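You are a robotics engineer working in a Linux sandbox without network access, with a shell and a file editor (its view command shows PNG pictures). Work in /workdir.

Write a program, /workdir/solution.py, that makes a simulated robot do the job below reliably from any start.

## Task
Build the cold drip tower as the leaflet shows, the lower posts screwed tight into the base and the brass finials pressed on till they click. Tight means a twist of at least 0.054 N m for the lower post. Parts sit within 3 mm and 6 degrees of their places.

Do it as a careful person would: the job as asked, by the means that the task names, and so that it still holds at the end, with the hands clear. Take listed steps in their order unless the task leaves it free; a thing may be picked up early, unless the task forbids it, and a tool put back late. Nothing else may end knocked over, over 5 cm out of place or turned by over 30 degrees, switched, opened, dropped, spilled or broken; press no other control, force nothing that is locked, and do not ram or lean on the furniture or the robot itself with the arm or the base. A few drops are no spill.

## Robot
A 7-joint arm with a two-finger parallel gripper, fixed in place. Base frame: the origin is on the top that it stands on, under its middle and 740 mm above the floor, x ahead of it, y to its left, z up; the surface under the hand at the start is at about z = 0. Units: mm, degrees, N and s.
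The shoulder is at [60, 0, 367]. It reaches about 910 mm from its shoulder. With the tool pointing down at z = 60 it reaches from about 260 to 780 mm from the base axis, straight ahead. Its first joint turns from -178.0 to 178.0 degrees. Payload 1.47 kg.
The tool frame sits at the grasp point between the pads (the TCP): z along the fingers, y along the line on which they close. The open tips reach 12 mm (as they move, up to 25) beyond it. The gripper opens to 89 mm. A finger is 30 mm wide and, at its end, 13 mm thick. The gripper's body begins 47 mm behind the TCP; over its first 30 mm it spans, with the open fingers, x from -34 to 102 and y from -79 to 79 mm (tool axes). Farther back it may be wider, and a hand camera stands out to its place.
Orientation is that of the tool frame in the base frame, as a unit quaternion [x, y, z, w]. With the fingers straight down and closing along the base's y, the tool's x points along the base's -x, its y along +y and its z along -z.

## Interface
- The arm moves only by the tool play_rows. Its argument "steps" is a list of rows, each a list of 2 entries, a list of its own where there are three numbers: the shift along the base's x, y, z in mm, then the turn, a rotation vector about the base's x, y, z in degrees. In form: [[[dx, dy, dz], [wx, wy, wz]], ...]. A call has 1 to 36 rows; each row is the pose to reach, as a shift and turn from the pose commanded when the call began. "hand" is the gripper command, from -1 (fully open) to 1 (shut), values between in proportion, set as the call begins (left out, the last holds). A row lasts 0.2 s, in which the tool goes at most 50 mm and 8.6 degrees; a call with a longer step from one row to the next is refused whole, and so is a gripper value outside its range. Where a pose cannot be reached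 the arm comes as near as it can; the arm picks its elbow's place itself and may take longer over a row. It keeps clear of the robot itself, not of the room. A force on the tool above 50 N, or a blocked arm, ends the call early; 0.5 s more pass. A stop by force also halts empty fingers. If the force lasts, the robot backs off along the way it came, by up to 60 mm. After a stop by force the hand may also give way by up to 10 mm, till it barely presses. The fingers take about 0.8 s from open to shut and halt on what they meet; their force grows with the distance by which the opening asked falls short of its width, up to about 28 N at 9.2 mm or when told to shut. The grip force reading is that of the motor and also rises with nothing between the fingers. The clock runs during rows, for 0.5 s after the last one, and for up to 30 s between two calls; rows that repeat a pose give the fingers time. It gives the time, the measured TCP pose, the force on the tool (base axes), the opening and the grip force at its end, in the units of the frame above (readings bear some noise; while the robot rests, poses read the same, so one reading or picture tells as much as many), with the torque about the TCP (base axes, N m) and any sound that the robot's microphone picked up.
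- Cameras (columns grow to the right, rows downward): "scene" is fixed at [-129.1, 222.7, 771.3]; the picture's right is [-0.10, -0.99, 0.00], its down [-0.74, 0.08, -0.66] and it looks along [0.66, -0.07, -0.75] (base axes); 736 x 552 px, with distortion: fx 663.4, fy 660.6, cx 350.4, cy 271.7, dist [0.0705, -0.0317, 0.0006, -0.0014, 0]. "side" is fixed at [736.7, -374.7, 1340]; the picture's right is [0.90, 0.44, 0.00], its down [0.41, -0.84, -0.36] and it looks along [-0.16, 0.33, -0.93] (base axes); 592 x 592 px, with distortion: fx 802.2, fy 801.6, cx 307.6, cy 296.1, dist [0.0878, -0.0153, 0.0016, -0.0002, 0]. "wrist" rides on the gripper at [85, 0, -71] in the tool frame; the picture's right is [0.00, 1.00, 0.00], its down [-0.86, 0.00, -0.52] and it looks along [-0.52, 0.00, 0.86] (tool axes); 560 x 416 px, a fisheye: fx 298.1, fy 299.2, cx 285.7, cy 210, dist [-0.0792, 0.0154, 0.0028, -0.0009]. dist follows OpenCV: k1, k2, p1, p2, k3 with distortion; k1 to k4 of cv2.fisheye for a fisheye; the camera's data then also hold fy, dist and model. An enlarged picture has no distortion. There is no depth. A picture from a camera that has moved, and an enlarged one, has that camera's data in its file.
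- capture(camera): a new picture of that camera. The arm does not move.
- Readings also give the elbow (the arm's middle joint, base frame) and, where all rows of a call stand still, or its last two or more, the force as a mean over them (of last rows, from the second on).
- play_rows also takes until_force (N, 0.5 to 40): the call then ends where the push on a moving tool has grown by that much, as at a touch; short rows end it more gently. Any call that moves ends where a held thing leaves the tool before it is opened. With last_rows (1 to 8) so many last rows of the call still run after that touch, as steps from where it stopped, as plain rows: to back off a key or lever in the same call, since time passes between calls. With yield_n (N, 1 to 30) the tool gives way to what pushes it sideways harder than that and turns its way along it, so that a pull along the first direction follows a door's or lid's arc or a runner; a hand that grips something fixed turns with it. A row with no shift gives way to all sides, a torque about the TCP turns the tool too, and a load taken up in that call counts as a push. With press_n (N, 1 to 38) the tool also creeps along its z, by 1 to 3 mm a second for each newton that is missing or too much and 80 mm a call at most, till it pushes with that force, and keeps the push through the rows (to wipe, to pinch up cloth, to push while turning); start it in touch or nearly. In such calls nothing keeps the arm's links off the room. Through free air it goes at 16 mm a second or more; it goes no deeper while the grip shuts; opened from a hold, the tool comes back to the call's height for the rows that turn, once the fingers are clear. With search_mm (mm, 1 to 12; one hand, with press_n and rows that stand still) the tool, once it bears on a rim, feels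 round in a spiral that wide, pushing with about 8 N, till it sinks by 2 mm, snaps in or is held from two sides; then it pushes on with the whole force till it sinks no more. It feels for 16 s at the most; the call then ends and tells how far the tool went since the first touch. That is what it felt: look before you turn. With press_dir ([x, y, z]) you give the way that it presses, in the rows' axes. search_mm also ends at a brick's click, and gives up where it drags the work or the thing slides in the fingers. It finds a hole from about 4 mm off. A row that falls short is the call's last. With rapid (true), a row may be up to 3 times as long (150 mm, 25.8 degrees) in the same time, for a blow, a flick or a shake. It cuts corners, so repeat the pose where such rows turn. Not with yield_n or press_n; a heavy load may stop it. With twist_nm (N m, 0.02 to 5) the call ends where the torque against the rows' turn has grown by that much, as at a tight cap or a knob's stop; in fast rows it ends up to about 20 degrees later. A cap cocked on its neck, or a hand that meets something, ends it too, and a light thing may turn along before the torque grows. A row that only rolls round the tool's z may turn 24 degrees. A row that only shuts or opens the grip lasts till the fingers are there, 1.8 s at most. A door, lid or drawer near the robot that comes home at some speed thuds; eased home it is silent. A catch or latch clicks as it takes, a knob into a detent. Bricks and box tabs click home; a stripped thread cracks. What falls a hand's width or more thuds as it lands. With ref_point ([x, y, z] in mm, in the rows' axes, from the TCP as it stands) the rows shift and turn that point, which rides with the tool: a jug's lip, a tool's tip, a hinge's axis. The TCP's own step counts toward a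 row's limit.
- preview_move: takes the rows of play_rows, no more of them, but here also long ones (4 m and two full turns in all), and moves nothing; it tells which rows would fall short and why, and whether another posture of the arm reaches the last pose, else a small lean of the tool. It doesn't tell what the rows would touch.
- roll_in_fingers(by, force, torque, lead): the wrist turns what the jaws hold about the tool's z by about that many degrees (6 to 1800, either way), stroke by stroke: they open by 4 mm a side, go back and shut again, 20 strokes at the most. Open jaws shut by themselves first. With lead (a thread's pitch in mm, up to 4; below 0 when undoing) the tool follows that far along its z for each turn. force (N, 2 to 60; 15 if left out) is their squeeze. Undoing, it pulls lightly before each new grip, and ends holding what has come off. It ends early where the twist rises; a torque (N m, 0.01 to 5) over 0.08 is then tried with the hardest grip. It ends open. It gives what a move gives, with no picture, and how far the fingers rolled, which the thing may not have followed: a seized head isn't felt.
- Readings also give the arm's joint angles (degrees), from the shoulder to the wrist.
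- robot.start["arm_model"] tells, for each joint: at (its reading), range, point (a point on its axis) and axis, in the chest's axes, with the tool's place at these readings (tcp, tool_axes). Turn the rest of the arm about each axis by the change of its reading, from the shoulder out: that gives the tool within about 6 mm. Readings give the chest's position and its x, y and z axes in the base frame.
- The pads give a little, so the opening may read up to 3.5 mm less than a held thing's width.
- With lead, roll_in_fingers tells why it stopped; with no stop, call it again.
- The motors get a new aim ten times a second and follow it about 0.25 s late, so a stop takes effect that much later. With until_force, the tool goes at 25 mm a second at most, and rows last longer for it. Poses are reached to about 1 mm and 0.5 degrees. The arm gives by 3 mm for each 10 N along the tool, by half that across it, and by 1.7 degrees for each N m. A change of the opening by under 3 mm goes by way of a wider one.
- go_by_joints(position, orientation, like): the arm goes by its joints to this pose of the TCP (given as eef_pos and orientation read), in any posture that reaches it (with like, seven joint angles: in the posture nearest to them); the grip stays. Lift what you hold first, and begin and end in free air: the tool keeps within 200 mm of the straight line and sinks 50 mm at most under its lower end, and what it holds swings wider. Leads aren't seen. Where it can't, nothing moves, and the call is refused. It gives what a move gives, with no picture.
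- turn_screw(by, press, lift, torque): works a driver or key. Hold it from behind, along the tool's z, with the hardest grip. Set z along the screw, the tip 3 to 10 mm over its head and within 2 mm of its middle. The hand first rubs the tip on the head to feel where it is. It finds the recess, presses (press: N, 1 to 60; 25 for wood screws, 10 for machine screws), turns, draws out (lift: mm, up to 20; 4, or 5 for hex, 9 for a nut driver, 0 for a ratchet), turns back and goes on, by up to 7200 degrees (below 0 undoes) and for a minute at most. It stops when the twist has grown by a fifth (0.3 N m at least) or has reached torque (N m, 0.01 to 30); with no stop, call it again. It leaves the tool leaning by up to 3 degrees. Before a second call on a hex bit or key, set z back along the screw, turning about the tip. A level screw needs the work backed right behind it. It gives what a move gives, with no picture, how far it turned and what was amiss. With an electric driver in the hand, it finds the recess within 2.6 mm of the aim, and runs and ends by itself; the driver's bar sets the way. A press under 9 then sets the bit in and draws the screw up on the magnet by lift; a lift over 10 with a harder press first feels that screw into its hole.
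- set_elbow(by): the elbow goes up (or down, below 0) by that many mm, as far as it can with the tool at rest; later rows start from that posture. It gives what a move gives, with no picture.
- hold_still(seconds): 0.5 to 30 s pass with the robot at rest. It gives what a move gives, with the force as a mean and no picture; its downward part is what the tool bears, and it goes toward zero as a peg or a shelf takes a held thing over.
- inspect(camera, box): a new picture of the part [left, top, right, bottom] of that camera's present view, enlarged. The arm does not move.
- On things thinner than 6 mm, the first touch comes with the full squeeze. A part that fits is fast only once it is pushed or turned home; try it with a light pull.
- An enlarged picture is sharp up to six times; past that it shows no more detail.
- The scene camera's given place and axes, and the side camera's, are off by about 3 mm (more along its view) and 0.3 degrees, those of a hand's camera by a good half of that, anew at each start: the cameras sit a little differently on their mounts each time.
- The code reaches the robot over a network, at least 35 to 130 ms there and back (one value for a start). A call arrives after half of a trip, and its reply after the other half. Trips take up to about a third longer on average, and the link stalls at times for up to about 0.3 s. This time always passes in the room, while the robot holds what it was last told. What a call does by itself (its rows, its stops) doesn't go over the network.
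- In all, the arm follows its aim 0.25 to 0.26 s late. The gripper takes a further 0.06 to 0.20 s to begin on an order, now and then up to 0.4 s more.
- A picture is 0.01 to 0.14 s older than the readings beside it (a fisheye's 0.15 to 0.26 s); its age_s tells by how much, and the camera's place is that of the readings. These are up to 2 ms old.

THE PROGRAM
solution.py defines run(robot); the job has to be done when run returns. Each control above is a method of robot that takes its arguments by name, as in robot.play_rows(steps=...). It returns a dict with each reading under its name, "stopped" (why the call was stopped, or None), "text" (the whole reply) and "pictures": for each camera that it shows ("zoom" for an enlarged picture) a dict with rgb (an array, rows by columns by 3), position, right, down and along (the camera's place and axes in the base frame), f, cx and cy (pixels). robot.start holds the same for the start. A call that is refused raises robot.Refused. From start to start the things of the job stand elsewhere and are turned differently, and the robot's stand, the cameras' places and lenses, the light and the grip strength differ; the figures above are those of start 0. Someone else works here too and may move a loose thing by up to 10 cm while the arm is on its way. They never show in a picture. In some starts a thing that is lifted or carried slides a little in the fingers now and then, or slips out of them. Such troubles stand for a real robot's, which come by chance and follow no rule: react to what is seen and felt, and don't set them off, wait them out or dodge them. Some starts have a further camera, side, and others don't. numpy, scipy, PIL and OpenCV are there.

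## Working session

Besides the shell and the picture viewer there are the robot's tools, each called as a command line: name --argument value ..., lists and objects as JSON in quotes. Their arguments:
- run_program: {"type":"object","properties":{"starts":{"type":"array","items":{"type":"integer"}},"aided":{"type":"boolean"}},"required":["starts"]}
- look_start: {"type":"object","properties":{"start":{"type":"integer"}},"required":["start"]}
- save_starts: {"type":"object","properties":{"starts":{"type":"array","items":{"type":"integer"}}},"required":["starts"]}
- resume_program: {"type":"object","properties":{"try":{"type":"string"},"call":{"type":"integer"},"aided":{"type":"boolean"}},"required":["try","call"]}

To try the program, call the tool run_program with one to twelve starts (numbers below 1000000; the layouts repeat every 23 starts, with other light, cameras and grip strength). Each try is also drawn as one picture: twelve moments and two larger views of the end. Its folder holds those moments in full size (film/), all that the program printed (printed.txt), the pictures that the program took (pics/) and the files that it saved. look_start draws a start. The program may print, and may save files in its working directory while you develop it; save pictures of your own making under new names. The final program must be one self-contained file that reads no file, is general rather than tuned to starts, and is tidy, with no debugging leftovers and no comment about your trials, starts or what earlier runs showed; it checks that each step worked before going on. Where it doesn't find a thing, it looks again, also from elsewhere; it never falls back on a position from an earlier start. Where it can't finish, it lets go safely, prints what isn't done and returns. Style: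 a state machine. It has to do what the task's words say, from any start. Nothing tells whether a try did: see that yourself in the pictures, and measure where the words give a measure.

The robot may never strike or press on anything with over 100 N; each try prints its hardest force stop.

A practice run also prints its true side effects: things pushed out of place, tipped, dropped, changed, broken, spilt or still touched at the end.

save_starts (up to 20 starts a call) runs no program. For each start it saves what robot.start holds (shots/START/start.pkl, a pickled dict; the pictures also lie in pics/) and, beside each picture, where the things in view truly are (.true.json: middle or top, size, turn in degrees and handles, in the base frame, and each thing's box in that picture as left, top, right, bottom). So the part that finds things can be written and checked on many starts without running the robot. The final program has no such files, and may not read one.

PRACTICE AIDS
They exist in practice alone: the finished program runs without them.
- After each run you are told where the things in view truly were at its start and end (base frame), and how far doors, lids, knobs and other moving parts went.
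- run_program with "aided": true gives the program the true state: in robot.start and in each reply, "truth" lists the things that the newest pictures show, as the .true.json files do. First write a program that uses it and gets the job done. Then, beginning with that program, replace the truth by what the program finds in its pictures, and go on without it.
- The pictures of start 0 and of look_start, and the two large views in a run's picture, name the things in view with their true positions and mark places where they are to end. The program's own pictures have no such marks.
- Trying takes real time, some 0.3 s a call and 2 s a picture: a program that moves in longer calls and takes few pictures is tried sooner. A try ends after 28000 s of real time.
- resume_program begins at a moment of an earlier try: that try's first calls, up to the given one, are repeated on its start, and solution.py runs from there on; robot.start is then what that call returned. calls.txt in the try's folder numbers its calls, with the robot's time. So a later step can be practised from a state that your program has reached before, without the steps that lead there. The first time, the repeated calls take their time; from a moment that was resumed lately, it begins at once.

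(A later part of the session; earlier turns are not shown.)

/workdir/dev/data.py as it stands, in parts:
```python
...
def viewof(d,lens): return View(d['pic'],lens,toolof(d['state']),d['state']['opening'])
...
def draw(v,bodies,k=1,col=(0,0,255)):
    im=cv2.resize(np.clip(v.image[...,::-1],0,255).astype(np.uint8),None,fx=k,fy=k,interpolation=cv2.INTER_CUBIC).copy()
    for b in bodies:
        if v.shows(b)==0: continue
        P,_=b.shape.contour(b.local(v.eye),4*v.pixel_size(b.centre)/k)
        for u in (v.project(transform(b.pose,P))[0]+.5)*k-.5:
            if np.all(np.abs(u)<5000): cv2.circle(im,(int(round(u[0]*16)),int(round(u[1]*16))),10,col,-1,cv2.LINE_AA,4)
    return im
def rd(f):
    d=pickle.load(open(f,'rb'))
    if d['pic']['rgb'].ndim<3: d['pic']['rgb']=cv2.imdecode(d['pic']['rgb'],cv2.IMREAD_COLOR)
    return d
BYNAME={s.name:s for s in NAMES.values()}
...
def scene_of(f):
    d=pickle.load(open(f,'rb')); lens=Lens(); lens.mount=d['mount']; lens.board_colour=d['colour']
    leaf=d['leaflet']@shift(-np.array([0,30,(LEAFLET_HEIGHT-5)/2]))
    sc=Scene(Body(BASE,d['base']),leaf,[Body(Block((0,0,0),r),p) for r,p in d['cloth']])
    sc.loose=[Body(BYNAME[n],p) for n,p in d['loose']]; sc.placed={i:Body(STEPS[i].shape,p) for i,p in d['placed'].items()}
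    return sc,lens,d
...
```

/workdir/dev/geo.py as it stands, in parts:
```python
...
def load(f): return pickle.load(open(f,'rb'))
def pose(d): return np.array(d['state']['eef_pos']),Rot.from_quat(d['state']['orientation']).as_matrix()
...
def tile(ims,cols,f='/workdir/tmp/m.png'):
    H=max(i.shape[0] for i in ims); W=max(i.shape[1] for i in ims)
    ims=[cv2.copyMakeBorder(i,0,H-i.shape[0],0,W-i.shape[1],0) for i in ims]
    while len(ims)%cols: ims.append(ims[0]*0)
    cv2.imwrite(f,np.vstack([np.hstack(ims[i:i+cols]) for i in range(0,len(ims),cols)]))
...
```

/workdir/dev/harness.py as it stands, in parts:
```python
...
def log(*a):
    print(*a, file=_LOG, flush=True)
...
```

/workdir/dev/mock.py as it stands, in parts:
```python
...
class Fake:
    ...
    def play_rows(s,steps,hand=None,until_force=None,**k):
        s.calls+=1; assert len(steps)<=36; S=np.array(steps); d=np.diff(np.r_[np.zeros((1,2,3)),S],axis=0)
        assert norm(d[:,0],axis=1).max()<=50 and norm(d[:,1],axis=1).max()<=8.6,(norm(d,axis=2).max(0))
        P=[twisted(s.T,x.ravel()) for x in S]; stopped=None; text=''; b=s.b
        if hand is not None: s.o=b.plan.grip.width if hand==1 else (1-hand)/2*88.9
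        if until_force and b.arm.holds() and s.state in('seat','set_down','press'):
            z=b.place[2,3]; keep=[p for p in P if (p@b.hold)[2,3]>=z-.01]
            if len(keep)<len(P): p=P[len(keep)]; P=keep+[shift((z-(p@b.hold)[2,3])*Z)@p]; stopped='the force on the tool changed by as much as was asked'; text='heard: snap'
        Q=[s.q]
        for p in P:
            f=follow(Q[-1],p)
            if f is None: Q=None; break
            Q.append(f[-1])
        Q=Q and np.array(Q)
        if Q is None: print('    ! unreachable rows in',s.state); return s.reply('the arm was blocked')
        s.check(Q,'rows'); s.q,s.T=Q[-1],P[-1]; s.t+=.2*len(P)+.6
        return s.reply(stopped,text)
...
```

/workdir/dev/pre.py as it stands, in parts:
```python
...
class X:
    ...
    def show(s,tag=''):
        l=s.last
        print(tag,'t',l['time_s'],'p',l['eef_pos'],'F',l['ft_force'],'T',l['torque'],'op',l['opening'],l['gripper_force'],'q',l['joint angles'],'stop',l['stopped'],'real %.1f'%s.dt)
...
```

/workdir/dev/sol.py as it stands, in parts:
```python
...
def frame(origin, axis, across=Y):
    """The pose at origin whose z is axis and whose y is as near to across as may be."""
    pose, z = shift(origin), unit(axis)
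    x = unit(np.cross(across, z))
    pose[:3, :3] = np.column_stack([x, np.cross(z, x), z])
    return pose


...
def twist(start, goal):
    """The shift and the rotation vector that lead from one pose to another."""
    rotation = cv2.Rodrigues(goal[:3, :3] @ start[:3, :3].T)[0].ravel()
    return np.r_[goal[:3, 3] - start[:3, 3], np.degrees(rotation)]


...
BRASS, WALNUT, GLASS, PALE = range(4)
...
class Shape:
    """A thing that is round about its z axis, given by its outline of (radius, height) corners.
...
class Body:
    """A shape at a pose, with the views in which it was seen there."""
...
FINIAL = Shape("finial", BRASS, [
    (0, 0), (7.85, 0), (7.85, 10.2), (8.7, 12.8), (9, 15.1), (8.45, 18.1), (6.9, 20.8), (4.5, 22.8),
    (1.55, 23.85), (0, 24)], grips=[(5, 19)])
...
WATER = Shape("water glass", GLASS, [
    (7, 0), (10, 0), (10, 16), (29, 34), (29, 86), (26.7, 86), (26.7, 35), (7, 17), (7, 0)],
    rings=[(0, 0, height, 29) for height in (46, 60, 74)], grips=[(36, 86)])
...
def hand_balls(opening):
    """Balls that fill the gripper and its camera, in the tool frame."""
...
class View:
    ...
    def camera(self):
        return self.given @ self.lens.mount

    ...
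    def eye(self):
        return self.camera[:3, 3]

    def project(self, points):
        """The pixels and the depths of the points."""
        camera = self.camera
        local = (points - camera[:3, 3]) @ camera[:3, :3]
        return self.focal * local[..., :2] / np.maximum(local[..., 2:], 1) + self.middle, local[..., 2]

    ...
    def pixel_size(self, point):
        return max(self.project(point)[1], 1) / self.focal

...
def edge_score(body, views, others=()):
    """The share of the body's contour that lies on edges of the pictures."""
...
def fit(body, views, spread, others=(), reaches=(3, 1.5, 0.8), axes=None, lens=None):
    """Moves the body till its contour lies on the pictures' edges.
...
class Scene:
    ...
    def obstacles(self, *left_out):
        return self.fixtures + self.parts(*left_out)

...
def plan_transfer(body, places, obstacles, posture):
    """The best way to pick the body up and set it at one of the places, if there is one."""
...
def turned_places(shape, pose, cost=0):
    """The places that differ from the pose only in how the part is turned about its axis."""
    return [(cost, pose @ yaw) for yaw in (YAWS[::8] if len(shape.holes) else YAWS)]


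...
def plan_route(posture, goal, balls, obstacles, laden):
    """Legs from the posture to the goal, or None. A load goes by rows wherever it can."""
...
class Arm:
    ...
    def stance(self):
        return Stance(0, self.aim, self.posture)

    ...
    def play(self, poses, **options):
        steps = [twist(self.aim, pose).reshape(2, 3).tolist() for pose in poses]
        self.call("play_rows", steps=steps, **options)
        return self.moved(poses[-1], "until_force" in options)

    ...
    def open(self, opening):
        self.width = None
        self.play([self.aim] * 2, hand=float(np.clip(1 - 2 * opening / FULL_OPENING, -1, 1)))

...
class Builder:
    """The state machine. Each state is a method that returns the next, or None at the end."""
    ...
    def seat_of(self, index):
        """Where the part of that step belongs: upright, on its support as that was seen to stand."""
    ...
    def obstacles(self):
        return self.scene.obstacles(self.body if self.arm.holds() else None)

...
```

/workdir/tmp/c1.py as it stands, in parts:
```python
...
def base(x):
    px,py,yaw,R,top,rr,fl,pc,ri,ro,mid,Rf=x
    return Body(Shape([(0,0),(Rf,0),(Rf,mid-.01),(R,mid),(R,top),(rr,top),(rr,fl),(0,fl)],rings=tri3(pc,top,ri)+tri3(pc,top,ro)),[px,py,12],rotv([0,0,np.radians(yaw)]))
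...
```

View /workdir/runs/025_start11/film.png

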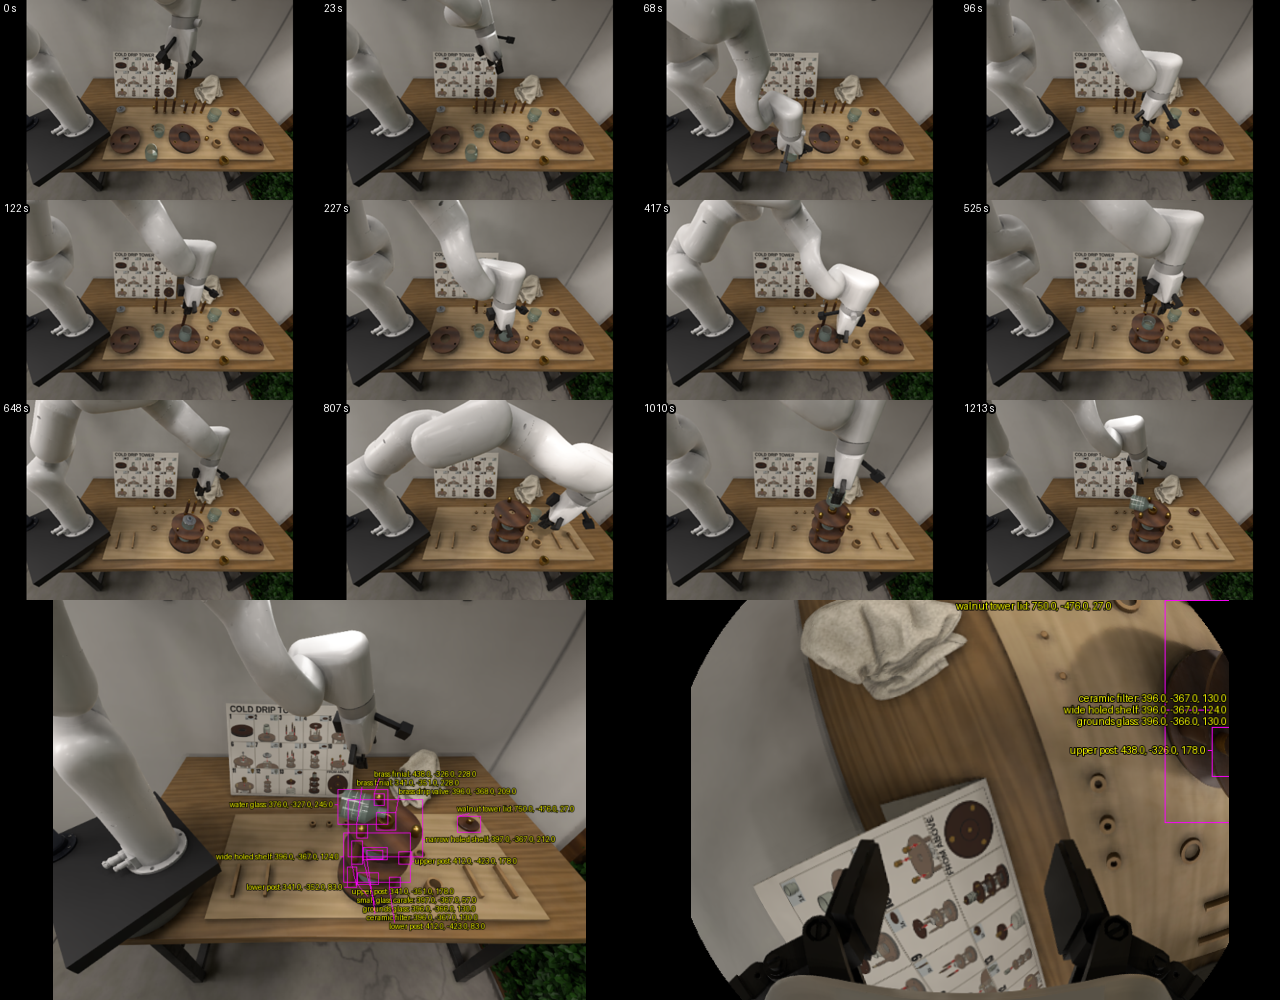

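```bash
cd /workdir; cat > dev/show.py <<'E'
"""python dev/show.py RUN state[,state] [index...]: calls made in these states"""
import sys,re,glob
f=glob.glob(f'/workdir/runs/{sys.argv[1]}')[0]+'/log.txt'; S=sys.argv[2].split(','); I=sys.argv[3:]; on=False
for l in open(f):
    l=l.rstrip()
    if l[:1] not in ' S':
        w=l.split(); on=(w[0] in S or S==['all']) and (not I or w[1] in I)
        if on: print(re.sub(r' real.*','',l))
    elif on and 'inspect' not in l:
        l=re.sub(r'; the commanded pose[^;]*','',l); l=l.replace('the force on the tool changed by as much as was asked','touch').replace('play_rows ','').replace("'steps': ",'n').replace("'until_force': ",'uf').replace('stopped in row','row').replace("'",'').replace(', ',',')
        l=re.sub(r'(\d\.\d\d)\d+',r'\1',l)
        if '-q' not in I: l=re.sub(r' q \[[^]]*\]','',l)
        print(l.strip()[:230])
E
python dev/show.py 025_start0 seat,screw 1 2 3; python dev/show.py 025_start11 screw 1 2 3 | grep roll;  python dev/show.py 025_start0 seat,press 12 13 14; python dev/show.py 025_start11 press
```

```text
seat 1 lower post
62 125 {n4} [539.9,78.9,131.1] o 14.8 F [0.5,-0.2,0.4]
63 127 {n6,uf4} [539.8,79.3,120.0] o 14.8 F [-1.3,0.7,0.8] row 6: touch
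screw 1 lower post
64 194 roll_in_fingers {by: 1500,torque: 0.08,force: 15,lead: np.float64(1.25)} [540.2,79.4,117.0] o 22.6 F [0.4,-0.7,-1.2] fingers rolled: 1041.0 ; strokes: 8 ; stopped: the twist at the wrist rose to the torque asked for
65 206 roll_in_fingers {by: 90,torque: 0.11,force: 15,lead: np.float64(1.25)} [540.1,79.1,116.7] o 22.2 F [0.0,0.6,0.5] fingers rolled: 2.0 ; strokes: 2 ; stopped: the twist at the wrist rose to the torque asked for
66 208 {n5} [540.8,80.2,146.5] o 22.2 F [0.3,0.4,-0.7]
67 209 {n5} [540.1,78.6,216.7] o 22.2 F [1.1,0.3,-0.5]
seat 2 lower post
81 232 {n4} [488.7,-7.9,131.9] o 14.8 F [0.1,-0.2,-0.3]
82 234 {n6,uf4} [490.0,-7.6,127.1] o 14.8 F [-0.1,-0.4,-0.1] row 4: touch
@ find_held lower post 0.97 [-0.3 -0.1  0.3 -0.1 -0.3 -0. ] 0.5s
85 237 {n2} [489.9,-8.2,132.6] o 14.8 F [-0.3,-0.2,0.2]
86 238 {n6,uf4} [490.4,-8.8,127.3] o 14.8 F [0.6,-0.3,0.6] row 4: touch
87 239 {n2} [491.2,-7.4,131.5] o 14.8 F [-0.5,-0.1,-1.1]
88 241 {n6,uf4} [489.9,-8.1,120.4] o 14.8 F [-2.8,0.3,1.8] row 6: touch
screw 2 lower post
89 308 roll_in_fingers {by: 1500,torque: 0.08,force: 15,lead: np.float64(1.25)} [489.9,-8.4,116.2] o 23.0 F [0.5,-0.7,0.3] fingers rolled: 1062.0 ; strokes: 8 ; stopped: the twist at the wrist rose to the torque asked for
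90 320 roll_in_fingers {by: 90,torque: 0.11,force: 15,lead: np.float64(1.25)} [490.1,-7.9,116.0] o 22.4 F [0.4,-0.3,0.8] fingers rolled: 2.0 ; strokes: 2 ; stopped: the twist at the wrist rose to the torque asked for
91 322 {n5} [490.4,-8.0,147.0] o 22.4 F [0.4,-0.5,-0.1]
92 323 {n5} [489.1,-9.1,215.9] o 22.4 F [0.2,-0.5,0.0]
seat 3 lower post
108 360 {n4} [591.1,-8.6,129.6] o 14.8 F [0.5,1.3,-1.8]
109 362 {n6,uf4} [591.4,-8.4,125.9] o 14.8 F [0.4,-0.2,-0.1] row 5: touch
@ find_held lower post 0.92 [-0.5  0.3  0.  -0.2 -0.1 -0. ] 0.4s
112 365 {n2} [590.1,-9.3,131.7] o 14.8 F [0.2,0.2,-0.3]
113 366 {n6,uf4} [588.6,-10.2,127.0] o 14.8 F [-0.3,-0.3,0.2] row 4: touch
114 367 {n2} [593.3,-7.7,131.4] o 14.8 F [0.1,0.6,0.2]
115 369 {n6,uf4} [593.3,-8.1,127.0] o 14.8 F [-0.2,-0.5,0.4] row 5: touch
116 370 {n2} [588.8,-8.1,131.3] o 14.8 F [0.7,1.2,-0.2]
117 371 {n6,uf4} [589.4,-7.8,126.7] o 14.8 F [-0.3,0.6,0.5] row 4: touch
118 372 {n2} [590.2,-9.7,131.5] o 14.8 F [0.3,-0.6,-1.0]
119 374 {n6,uf4} [590.0,-9.9,126.9] o 14.8 F [0.1,-1.0,0.4] row 5: touch
120 375 {n2} [591.4,-8.4,131.3] o 14.8 F [0.1,0.0,-0.9]
121 376 {n6,uf4} [591.0,-7.4,126.7] o 14.8 F [-1.3,-0.4,0.5] row 4: touch
122 377 {n2} [589.4,-9.5,131.2] o 14.8 F [-0.2,0.7,0.7]
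123 378 {n6,uf4} [588.9,-9.5,126.9] o 14.8 F [-0.7,0.2,0.3] row 4: touch
124 380 {n2} [590.5,-9.3,130.9] o 14.8 F [0.5,-0.6,0.2]
125 381 {n6,uf4} [590.4,-9.3,126.6] o 14.8 F [-0.1,0.5,0.0] row 3: touch
126 382 {n2} [592.4,-8.3,131.1] o 14.8 F [0.2,0.7,-0.2]
127 384 {n6,uf4} [591.3,-8.5,119.0] o 14.8 F [-2.1,0.5,0.7] row 6: touch
screw 3 lower post
128 444 roll_in_fingers {by: 1500,torque: 0.08,force: 15,lead: np.float64(1.25)} [590.7,-8.2,116.1] o 23.0 F [0.0,0.5,0.0] fingers rolled: 1050.0 ; strokes: 7
129 464 roll_in_fingers {by: 1500,torque: 0.08,force: 15,lead: np.float64(1.25)} [590.6,-8.0,115.5] o 23.0 F [0.0,0.4,1.1] fingers rolled: 28.0 ; strokes: 2 ; stopped: the twist at the wrist rose to the torque asked for
130 476 roll_in_fingers {by: 90,torque: 0.11,force: 15,lead: np.float64(1.25)} [590.4,-7.5,115.3] o 23.0 F [0.0,-0.6,-0.4] fingers rolled: 2.0 ; strokes: 2 ; stopped: the twist at the wrist rose to the torque asked for
131 477 {n5} [590.5,-7.6,144.6] o 23.0 F [0.2,0.5,0.3]
132 479 {n5} [590.7,-8.8,214.9] o 23.0 F [0.3,-0.1,-0.3]
66 192 roll_in_fingers {by: 1500,torque: 0.08,force: 15,lead: np.float64(1.25)} [438.3,-325.9,114.4] o 23.0 F [0.5,0.7,1.0] fingers rolled: 1042.0 ; strokes: 8 ; stopped: the twist at the wrist rose to the torque asked for
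67 203 roll_in_fingers {by: 90,torque: 0.11,force: 15,lead: np.float64(1.25)} [438.9,-326.1,114.4] o 23.0 F [0.2,-0.1,-0.1] fingers rolled: 2.0 ; strokes: 2 ; stopped: the twist at the wrist rose to the torque asked for
91 308 roll_in_fingers {by: 1500,torque: 0.08,force: 15,lead: np.float64(1.25)} [340.7,-351.9,116.3] o 22.7 F [-0.2,0.8,-0.7] fingers rolled: 1072.0 ; strokes: 8 ; stopped: the twist at the wrist rose to the torque asked for
92 319 roll_in_fingers {by: 90,torque: 0.11,force: 15,lead: np.float64(1.25)} [341.3,-351.5,116.2] o 22.6 F [-0.3,-0.3,0.7] fingers rolled: 2.0 ; strokes: 2 ; stopped: the twist at the wrist rose to the torque asked for
112 417 roll_in_fingers {by: 1500,torque: 0.08,force: 15,lead: np.float64(1.25)} [411.8,-423.6,116.3] o 22.7 F [0.8,-0.9,-0.4] fingers rolled: 1050.0 ; strokes: 7
113 436 roll_in_fingers {by: 1500,torque: 0.08,force: 15,lead: np.float64(1.25)} [411.6,-424.1,115.9] o 22.7 F [-0.6,-0.6,-0.1] fingers rolled: 22.0 ; strokes: 2 ; stopped: the twist at the wrist rose to the torque asked for
114 448 roll_in_fingers {by: 90,torque: 0.11,force: 15,lead: np.float64(1.25)} [411.6,-424.3,115.7] o 22.7 F [-0.4,1.0,0.0] fingers rolled: 2.0 ; strokes: 2 ; stopped: the twist at the wrist rose to the torque asked for
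seat 12 finial
305 838 {n5} [538.5,78.5,259.0] o 17.6 F [0.1,0.7,-0.1]
306 840 {n8,uf4} [539.3,78.3,246.7] o 17.6 F [1.2,-0.1,0.9] heard: snap ; row 8: touch
@ find_held finial 1.00 [ 0.1  0.  -0.6  0.   0.1  0. ] 0.4s
press 12 finial
309 844 {n6,uf8} [539.5,78.0,246.7] o 17.6 F [0.2,0.9,0.1] row 6: touch
310 846 {n7,uf14} [541.8,78.2,246.6] o 17.6 F [-0.2,-0.1,12.8]
311 849 {n9,uf22} [543.5,79.2,241.6] o 17.6 F [-3.8,0.7,25.5]
seat 13 finial
329 907 {n4} [491.5,-8.2,258.9] o 17.4 F [-0.4,0.4,-0.7]
330 909 {n8,uf4} [492.5,-8.2,246.8] o 17.4 F [-0.4,0.4,2.1] row 8: touch
@ find_held finial 0.98 [-0.6 -0.2 -0.3  0.  -0.1  0. ] 0.5s
press 13 finial
333 913 {n6,uf8} [491.7,-8.3,246.3] o 17.4 F [0.0,0.7,1.0] row 5: touch
334 915 {n7,uf14} [493.5,-8.1,245.6] o 17.4 F [-1.0,-0.1,0.1] heard: snap ; row 7: touch
seat 14 finial
353 952 {n4} [598.6,-11.5,259.1] o 17.8 F [-0.5,-0.5,-0.4]
354 953 {n8,uf4} [598.7,-11.6,258.6] o 17.8 F [0.0,0.4,0.2] row 3: touch
@ find_held finial 1.02 [ 0.2 -0.1 -0.1 -0.   0.   0. ] 0.4s
357 956 {n2} [598.2,-11.5,259.5] o 17.8 F [-0.1,0.5,-0.4]
358 958 {n8,uf4} [599.8,-12.7,246.4] o 17.8 F [-0.1,-0.2,-0.6] heard: snap ; row 8: touch
press 14 finial
press 12 finial
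press 13 finial
press 14 finial
```

```bash
cd /workdir; cat > tmp/d4.py <<'E'
import sys; sys.path.insert(0,'/workdir/dev')
from data import *
r='/workdir/runs/025_start11'
for f in sorted(glob.glob(r+'/*scene.dat'))[-2:]:
    sc,lens,d=scene_of(f); b=[x for x in sc.loose if x.shape is WATER][0]
    B=Builder.__new__(Builder); B.scene=sc
    p=plan_transfer(b,turned_places(WATER,B.seat_of(16)),sc.obstacles(b),d['posture'])
    R=plan_route(d['posture'],p.hover,hand_balls(70.7),sc.obstacles(),False)
    print(d['posture'],[(l.by_rows,l.stance.posture.round(),l.stance.tool[:3,3].round()) for l in R])
ims=[]
r='/workdir/runs/025_start0'; sc,lens,d=scene_of(sorted(glob.glob(r+'/*scene.dat'))[3])
for f in sorted(glob.glob(r+'/*held.dat')):
    n,before,after,k=pickle.load(open(f,'rb'))
    if n=='finial':
        v=viewof(rd(glob.glob(r+'/%03d_*.pkl'%k)[0]),lens)
        a=draw(v,[Body(FINIAL,before)],1,(0,255,0)); b=draw(v,[Body(FINIAL,after)],1)
        c=v.project(Body(FINIAL,after).centre)[0].astype(int); h=int(22/v.pixel_size(after[:3,3]))
        for im in (a,b): ims.append(cv2.resize(im[max(0,c[1]-h):c[1]+h,max(0,c[0]-h):c[0]+h],(330,330)))
tile(ims[:12],4)
E
OMP_NUM_THREADS=1 python tmp/d4.py
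```

```text
[-26.9  11.    4.  104.1 -24.4  74.  -54.7] [(False, array([-15., -31., -20., 175.,  56., -42., -40.]), array([ 248., -332.,  337.])), (False, array([  8.,  -7.,  -2., 171.,  81., -57., -18.]), array([ 326., -215.,  297.]))]
[ -9.4  21.9  -8.8 110.  -32.4  69.6  99.4] [(False, array([  0.,   6., -25., 132.,  36.,  21.,  15.]), array([ 546., -211.,  250.])), (False, array([  8.,  -7.,  -2., 171.,  81., -57., -18.]), array([ 326., -215.,  297.]))]
```

View /workdir/tmp/m.png

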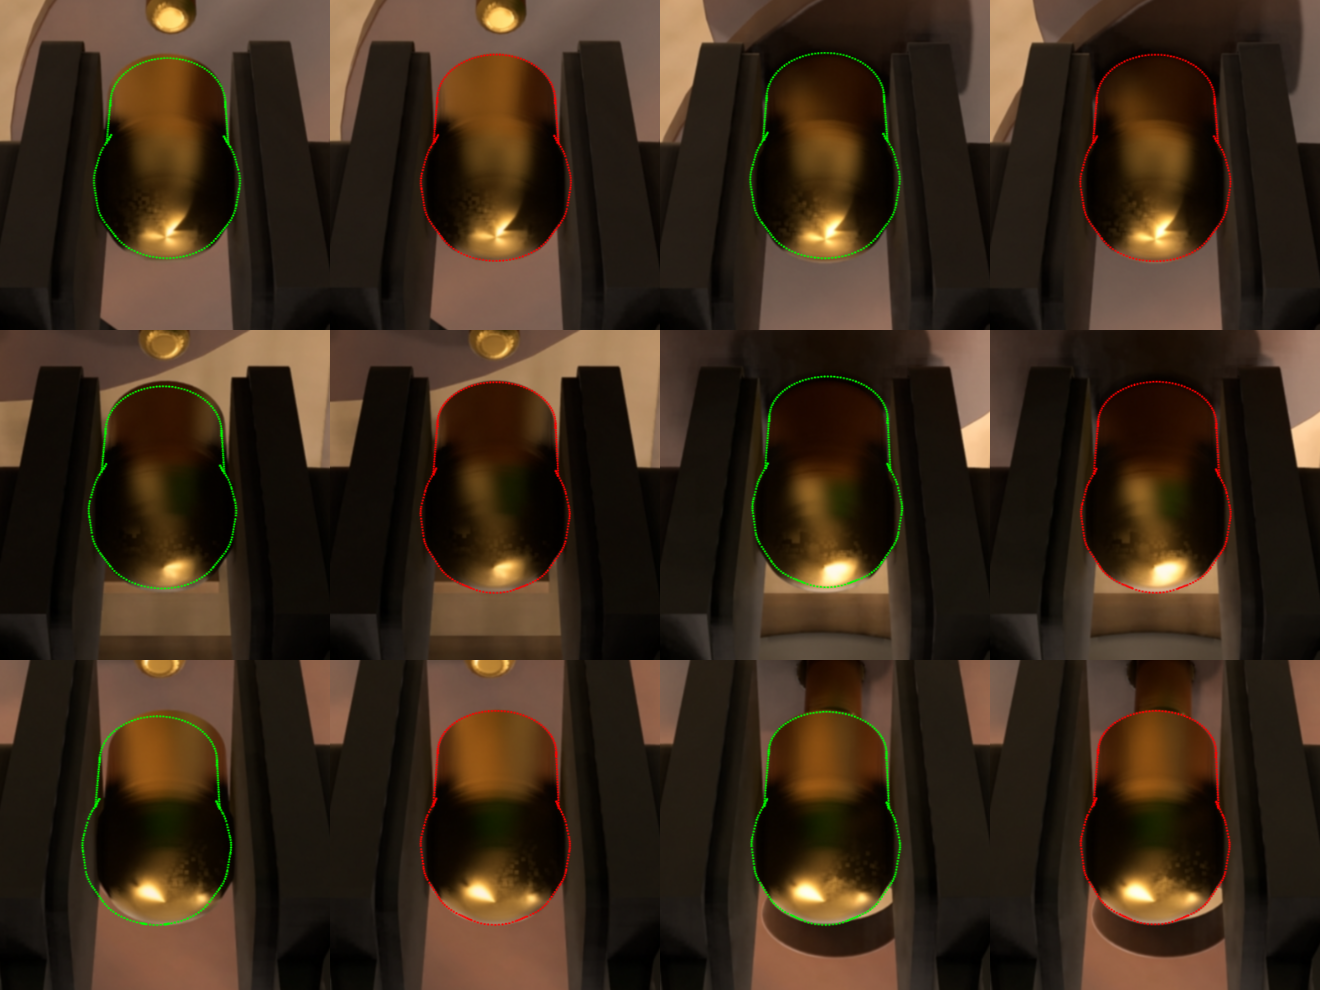

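```bash
cd /workdir; cat > tmp/h1.py <<'E'
import sys; sys.path.insert(0,'/workdir/dev')
from data import *
for r in sys.argv[1:]:
    r=glob.glob('/workdir/runs/'+r)[0]; sc,lens,d=scene_of(sorted(glob.glob(r+'/*scene.dat'))[3]); print(r,twist(np.eye(4),lens.mount),twist(np.eye(4),sc.base.pose))
    for f in sorted(glob.glob(r+'/*held.dat'))[:28]:
        n,before,after,k=pickle.load(open(f,'rb')); p=glob.glob(r+'/%03d_*.pkl'%k)[0]
        if 'carry' not in p: continue
        v=viewof(rd(p),lens); b=Body(BYNAME[n],before); c=b.centre
        ax=frame(c,c-v.eye,v.camera[:3,0]); fit(b,[v],[1,1,5,.2,.2,.2],(),(2,1.2,.8,.8),ax)
        print('  ',n,((b.centre-c)@ax[:3,:3]).round(1),'%.2f'%edge_score(b,[v]),'dist %.0f'%norm(c-v.eye))
E
OMP_NUM_THREADS=1 python tmp/h1.py 025_start0 025_start11
```

```text
/workdir/runs/025_start0 [ 1.4   1.98 -2.56  0.07 -0.12  0.05] [539.34  20.01  11.62  -0.06  -0.06   0.02]
   carafe [ 0.1  1.  -0.2] 0.59 dist 116
   lower post [-0.7  0.6  1.1] 0.87 dist 137
   lower post [-0.2 -0.1 -0. ] 0.90 dist 137
   water glass [ 0.6  0.1 -0.6] 0.50 dist 153
   water glass [-1.4  0.8  1.3] 0.60 dist 150
   lower post [-0.5  0.5  1.5] 0.85 dist 136
   wide shelf [ 0.3  0.3 -0. ] 0.82 dist 133
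   grounds glass [-0.   0.5  0.3] 0.53 dist 134
   filter [-0.2  0.1  0.9] 0.80 dist 142
   spreader [-0.2  0.5  0.6] 0.83 dist 130
   upper post [ 0.   0.5 -0. ] 0.85 dist 132
   upper post [-0.5  0.5  0.2] 0.86 dist 131
   upper post [-0.8  0.6  1.1] 0.85 dist 132
   narrow shelf [-1.   1.   0.4] 0.61 dist 142
   finial [ 0.  -0.2 -4.5] 0.93 dist 125
   finial [ 0.1  0.4 -5.2] 0.91 dist 124
   finial [ 0.4  1.2 -3.6] 0.92 dist 130
   valve [-0.4  0.5 -0.5] 0.87 dist 139
   water glass [ 0.1 -0.  -1.2] 0.61 dist 140
   water glass [ 0.8 -1.1  0.4] 0.33 dist 139
/workdir/runs/025_start11 [-1.34 -1.02  2.82 -0.16  0.19 -0.09] [ 397.34 -366.18   11.19    0.15   -0.08  -44.96]
   carafe [ 0.1 -0.7 -0.1] 0.66 dist 112
   lower post [-0.3 -1.   1.3] 0.57 dist 132
   lower post [ 0.2 -1.2  0.4] 0.88 dist 132
   lower post [-0.1 -0.7  0.3] 0.84 dist 131
   wide shelf [-0.6 -1.2  0.1] 0.82 dist 129
   grounds glass [-0.3  0.  -0.3] 0.48 dist 133
   filter [-1.1 -1.2 -0.4] 0.79 dist 144
   spreader [-0.7 -1.4  0.5] 0.84 dist 126
   upper post [ 0.3 -1.2  0.9] 0.90 dist 127
   upper post [-0.1 -0.8  0.7] 0.89 dist 126
   upper post [ 0.3 -1.1  0.9] 0.84 dist 125
   narrow shelf [0.8 0.1 0.8] 0.71 dist 136
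   finial [-0.2 -0.7 -3.5] 0.92 dist 119
   finial [ 0.5 -1.1 -3.7] 0.93 dist 122
   finial [ 0.5  0.1 -4.7] 0.88 dist 116
   valve [ 0.2 -0.9 -0.5] 0.86 dist 131
   water glass [ 0.5 -0.8 -1.1] 0.62 dist 134
```

```bash
cd /workdir; cat > tmp/h2.py <<'E'
import sys; sys.path.insert(0,'/workdir/dev')
from data import *
import json
print([t for t in json.load(open('/workdir/shots/0/pics/000_side.true.json')) if 'finial' in t['name']][:1] if 0 else '')
D=[]
for r in ['025_start0','025_start11']:
    r=glob.glob('/workdir/runs/'+r)[0]; sc,lens,d=scene_of(sorted(glob.glob(r+'/*scene.dat'))[3])
    for f in sorted(glob.glob(r+'/*held.dat'))[:28]:
        n,before,after,k=pickle.load(open(f,'rb')); p=glob.glob(r+'/%03d_*.pkl'%k)[0]
        if 'carry' in p and n=='finial': x=rd(p); D.append((viewof(x,lens),before))
print([t for t in x['truth'] if 'finial' in t['name']][:1])
def shape(rc,R,H):
    zc=H-R; a0=-np.arccos(min(1,rc/R)); A=np.r_[a0,np.radians([-13,0,18,36,54,72])]
    return Shape('f',BRASS,[(0,0),(rc,0)]+[(R*np.cos(a),zc+R*np.sin(a)) for a in A]+[(0,H)])
for rc,R,H in itertools.product((7.85,8,8.2),(9,9.15,9.3),(24,24.5,25)):
    S=shape(rc,R,H); o=[]
    for v,before in D:
        b=Body(S,before); c=b.centre; ax=frame(c,c-v.eye,v.camera[:3,0]); fit(b,[v],[1,1,5,.2,.2,.2],(),(2,1.2,.8,.8),ax)
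        o.append([edge_score(b,[v]),*((b.centre-c)@ax[:3,:3])])
    print(rc,R,H,np.mean(o,0).round(3)*[100,1,1,1])
E
OMP_NUM_THREADS=1 python tmp/h2.py
```

```text
[{'name': 'brass finial', 'centre': [341.0, -351.0, 229.0], 'size': [18.0, 18.0, 24.0], 'yaw': -27.0, 'tilt': 0, 'foot_top_z': [217.0, 241.0]}]
7.85 9 24 [90.1   0.23 -0.03 -4.07]
7.85 9 24.5 [91.    0.4  -0.03 -2.73]
7.85 9 25 [90.6   0.6  -0.02 -1.21]
7.85 9.15 24 [89.8   0.24 -0.03 -3.97]
7.85 9.15 24.5 [90.    0.43 -0.02 -2.51]
7.85 9.15 25 [90.    0.62 -0.02 -1.03]
7.85 9.3 24 [89.    0.26 -0.04 -3.79]
7.85 9.3 24.5 [89.8   0.44 -0.03 -2.36]
7.85 9.3 25 [89.7   0.65 -0.02 -0.83]
8 9 24 [87.2   0.21 -0.06 -3.14]
8 9 24.5 [90.    0.39 -0.03 -1.78]
8 9 25 [90.9   0.56 -0.03 -0.48]
8 9.15 24 [87.4   0.28 -0.04 -2.59]
8 9.15 24.5 [90.    0.39 -0.03 -1.73]
8 9.15 25 [91.    0.58 -0.03 -0.28]
8 9.3 24 [87.5   0.3  -0.05 -2.46]
8 9.3 24.5 [87.8   0.48 -0.05 -1.03]
8 9.3 25 [90.    0.61 -0.02 -0.09]
8.2 9 24 [86.3   0.11 -0.08 -2.52]
8.2 9 24.5 [88.5   0.34 -0.04 -0.82]
8.2 9 25 [89.9   0.54 -0.03  0.73]
8.2 9.15 24 [85.2   0.21 -0.09 -1.74]
8.2 9.15 24.5 [88.5   0.36 -0.04 -0.66]
8.2 9.15 25 [89.7   0.56 -0.04  0.89]
8.2 9.3 24 [85.8   0.24 -0.09 -1.55]
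8.2 9.3 24.5 [88.7   0.39 -0.03 -0.42]
8.2 9.3 25 [89.8   0.58 -0.04  1.02]
```

```bash
cd /workdir; cat > dev/pics.py <<'E'
"""python dev/pics.py RUN first last [cols] [size]: the zoom pictures of these calls, with fitted contours"""
import sys; sys.path.insert(0,'/workdir/dev')
from data import *
r=glob.glob('/workdir/runs/'+sys.argv[1])[0]; a,b=int(sys.argv[2]),int(sys.argv[3]); S=int(sys.argv[5]) if len(sys.argv)>5 else 400
num=lambda f:int(f.split('/')[-1].split('_')[0])
sc,lens,d=scene_of(sorted(glob.glob(r+'/*scene.dat'),key=num)[0]); ims=[]
for f in sorted(glob.glob(r+'/*.pkl'),key=num):
    k=num(f)
    if a<=k<=b:
        x=rd(f); v=viewof(x,lens); B=[]; im=None
        for g in glob.glob(r+'/%03d_*.dat'%k):
            if 'scene' not in g: t=pickle.load(open(g,'rb')); B.append(Body(BYNAME[t[0]],t[2]))
        im=cv2.resize(draw(v,B),(S,S*v.size[0]//v.size[1])); im=cv2.copyMakeBorder(im[:S],0,max(0,S-im.shape[0]),0,0,cv2.BORDER_CONSTANT)
        cv2.putText(im,f.split('/')[-1][:-4],(4,16),0,.55,(0,255,255),1); ims.append(im)
tile(ims,int(sys.argv[4]) if len(sys.argv)>4 else 4)
E
OMP_NUM_THREADS=1 python dev/pics.py 025_start11 419 440 3 330
```

```text
(no output)
```

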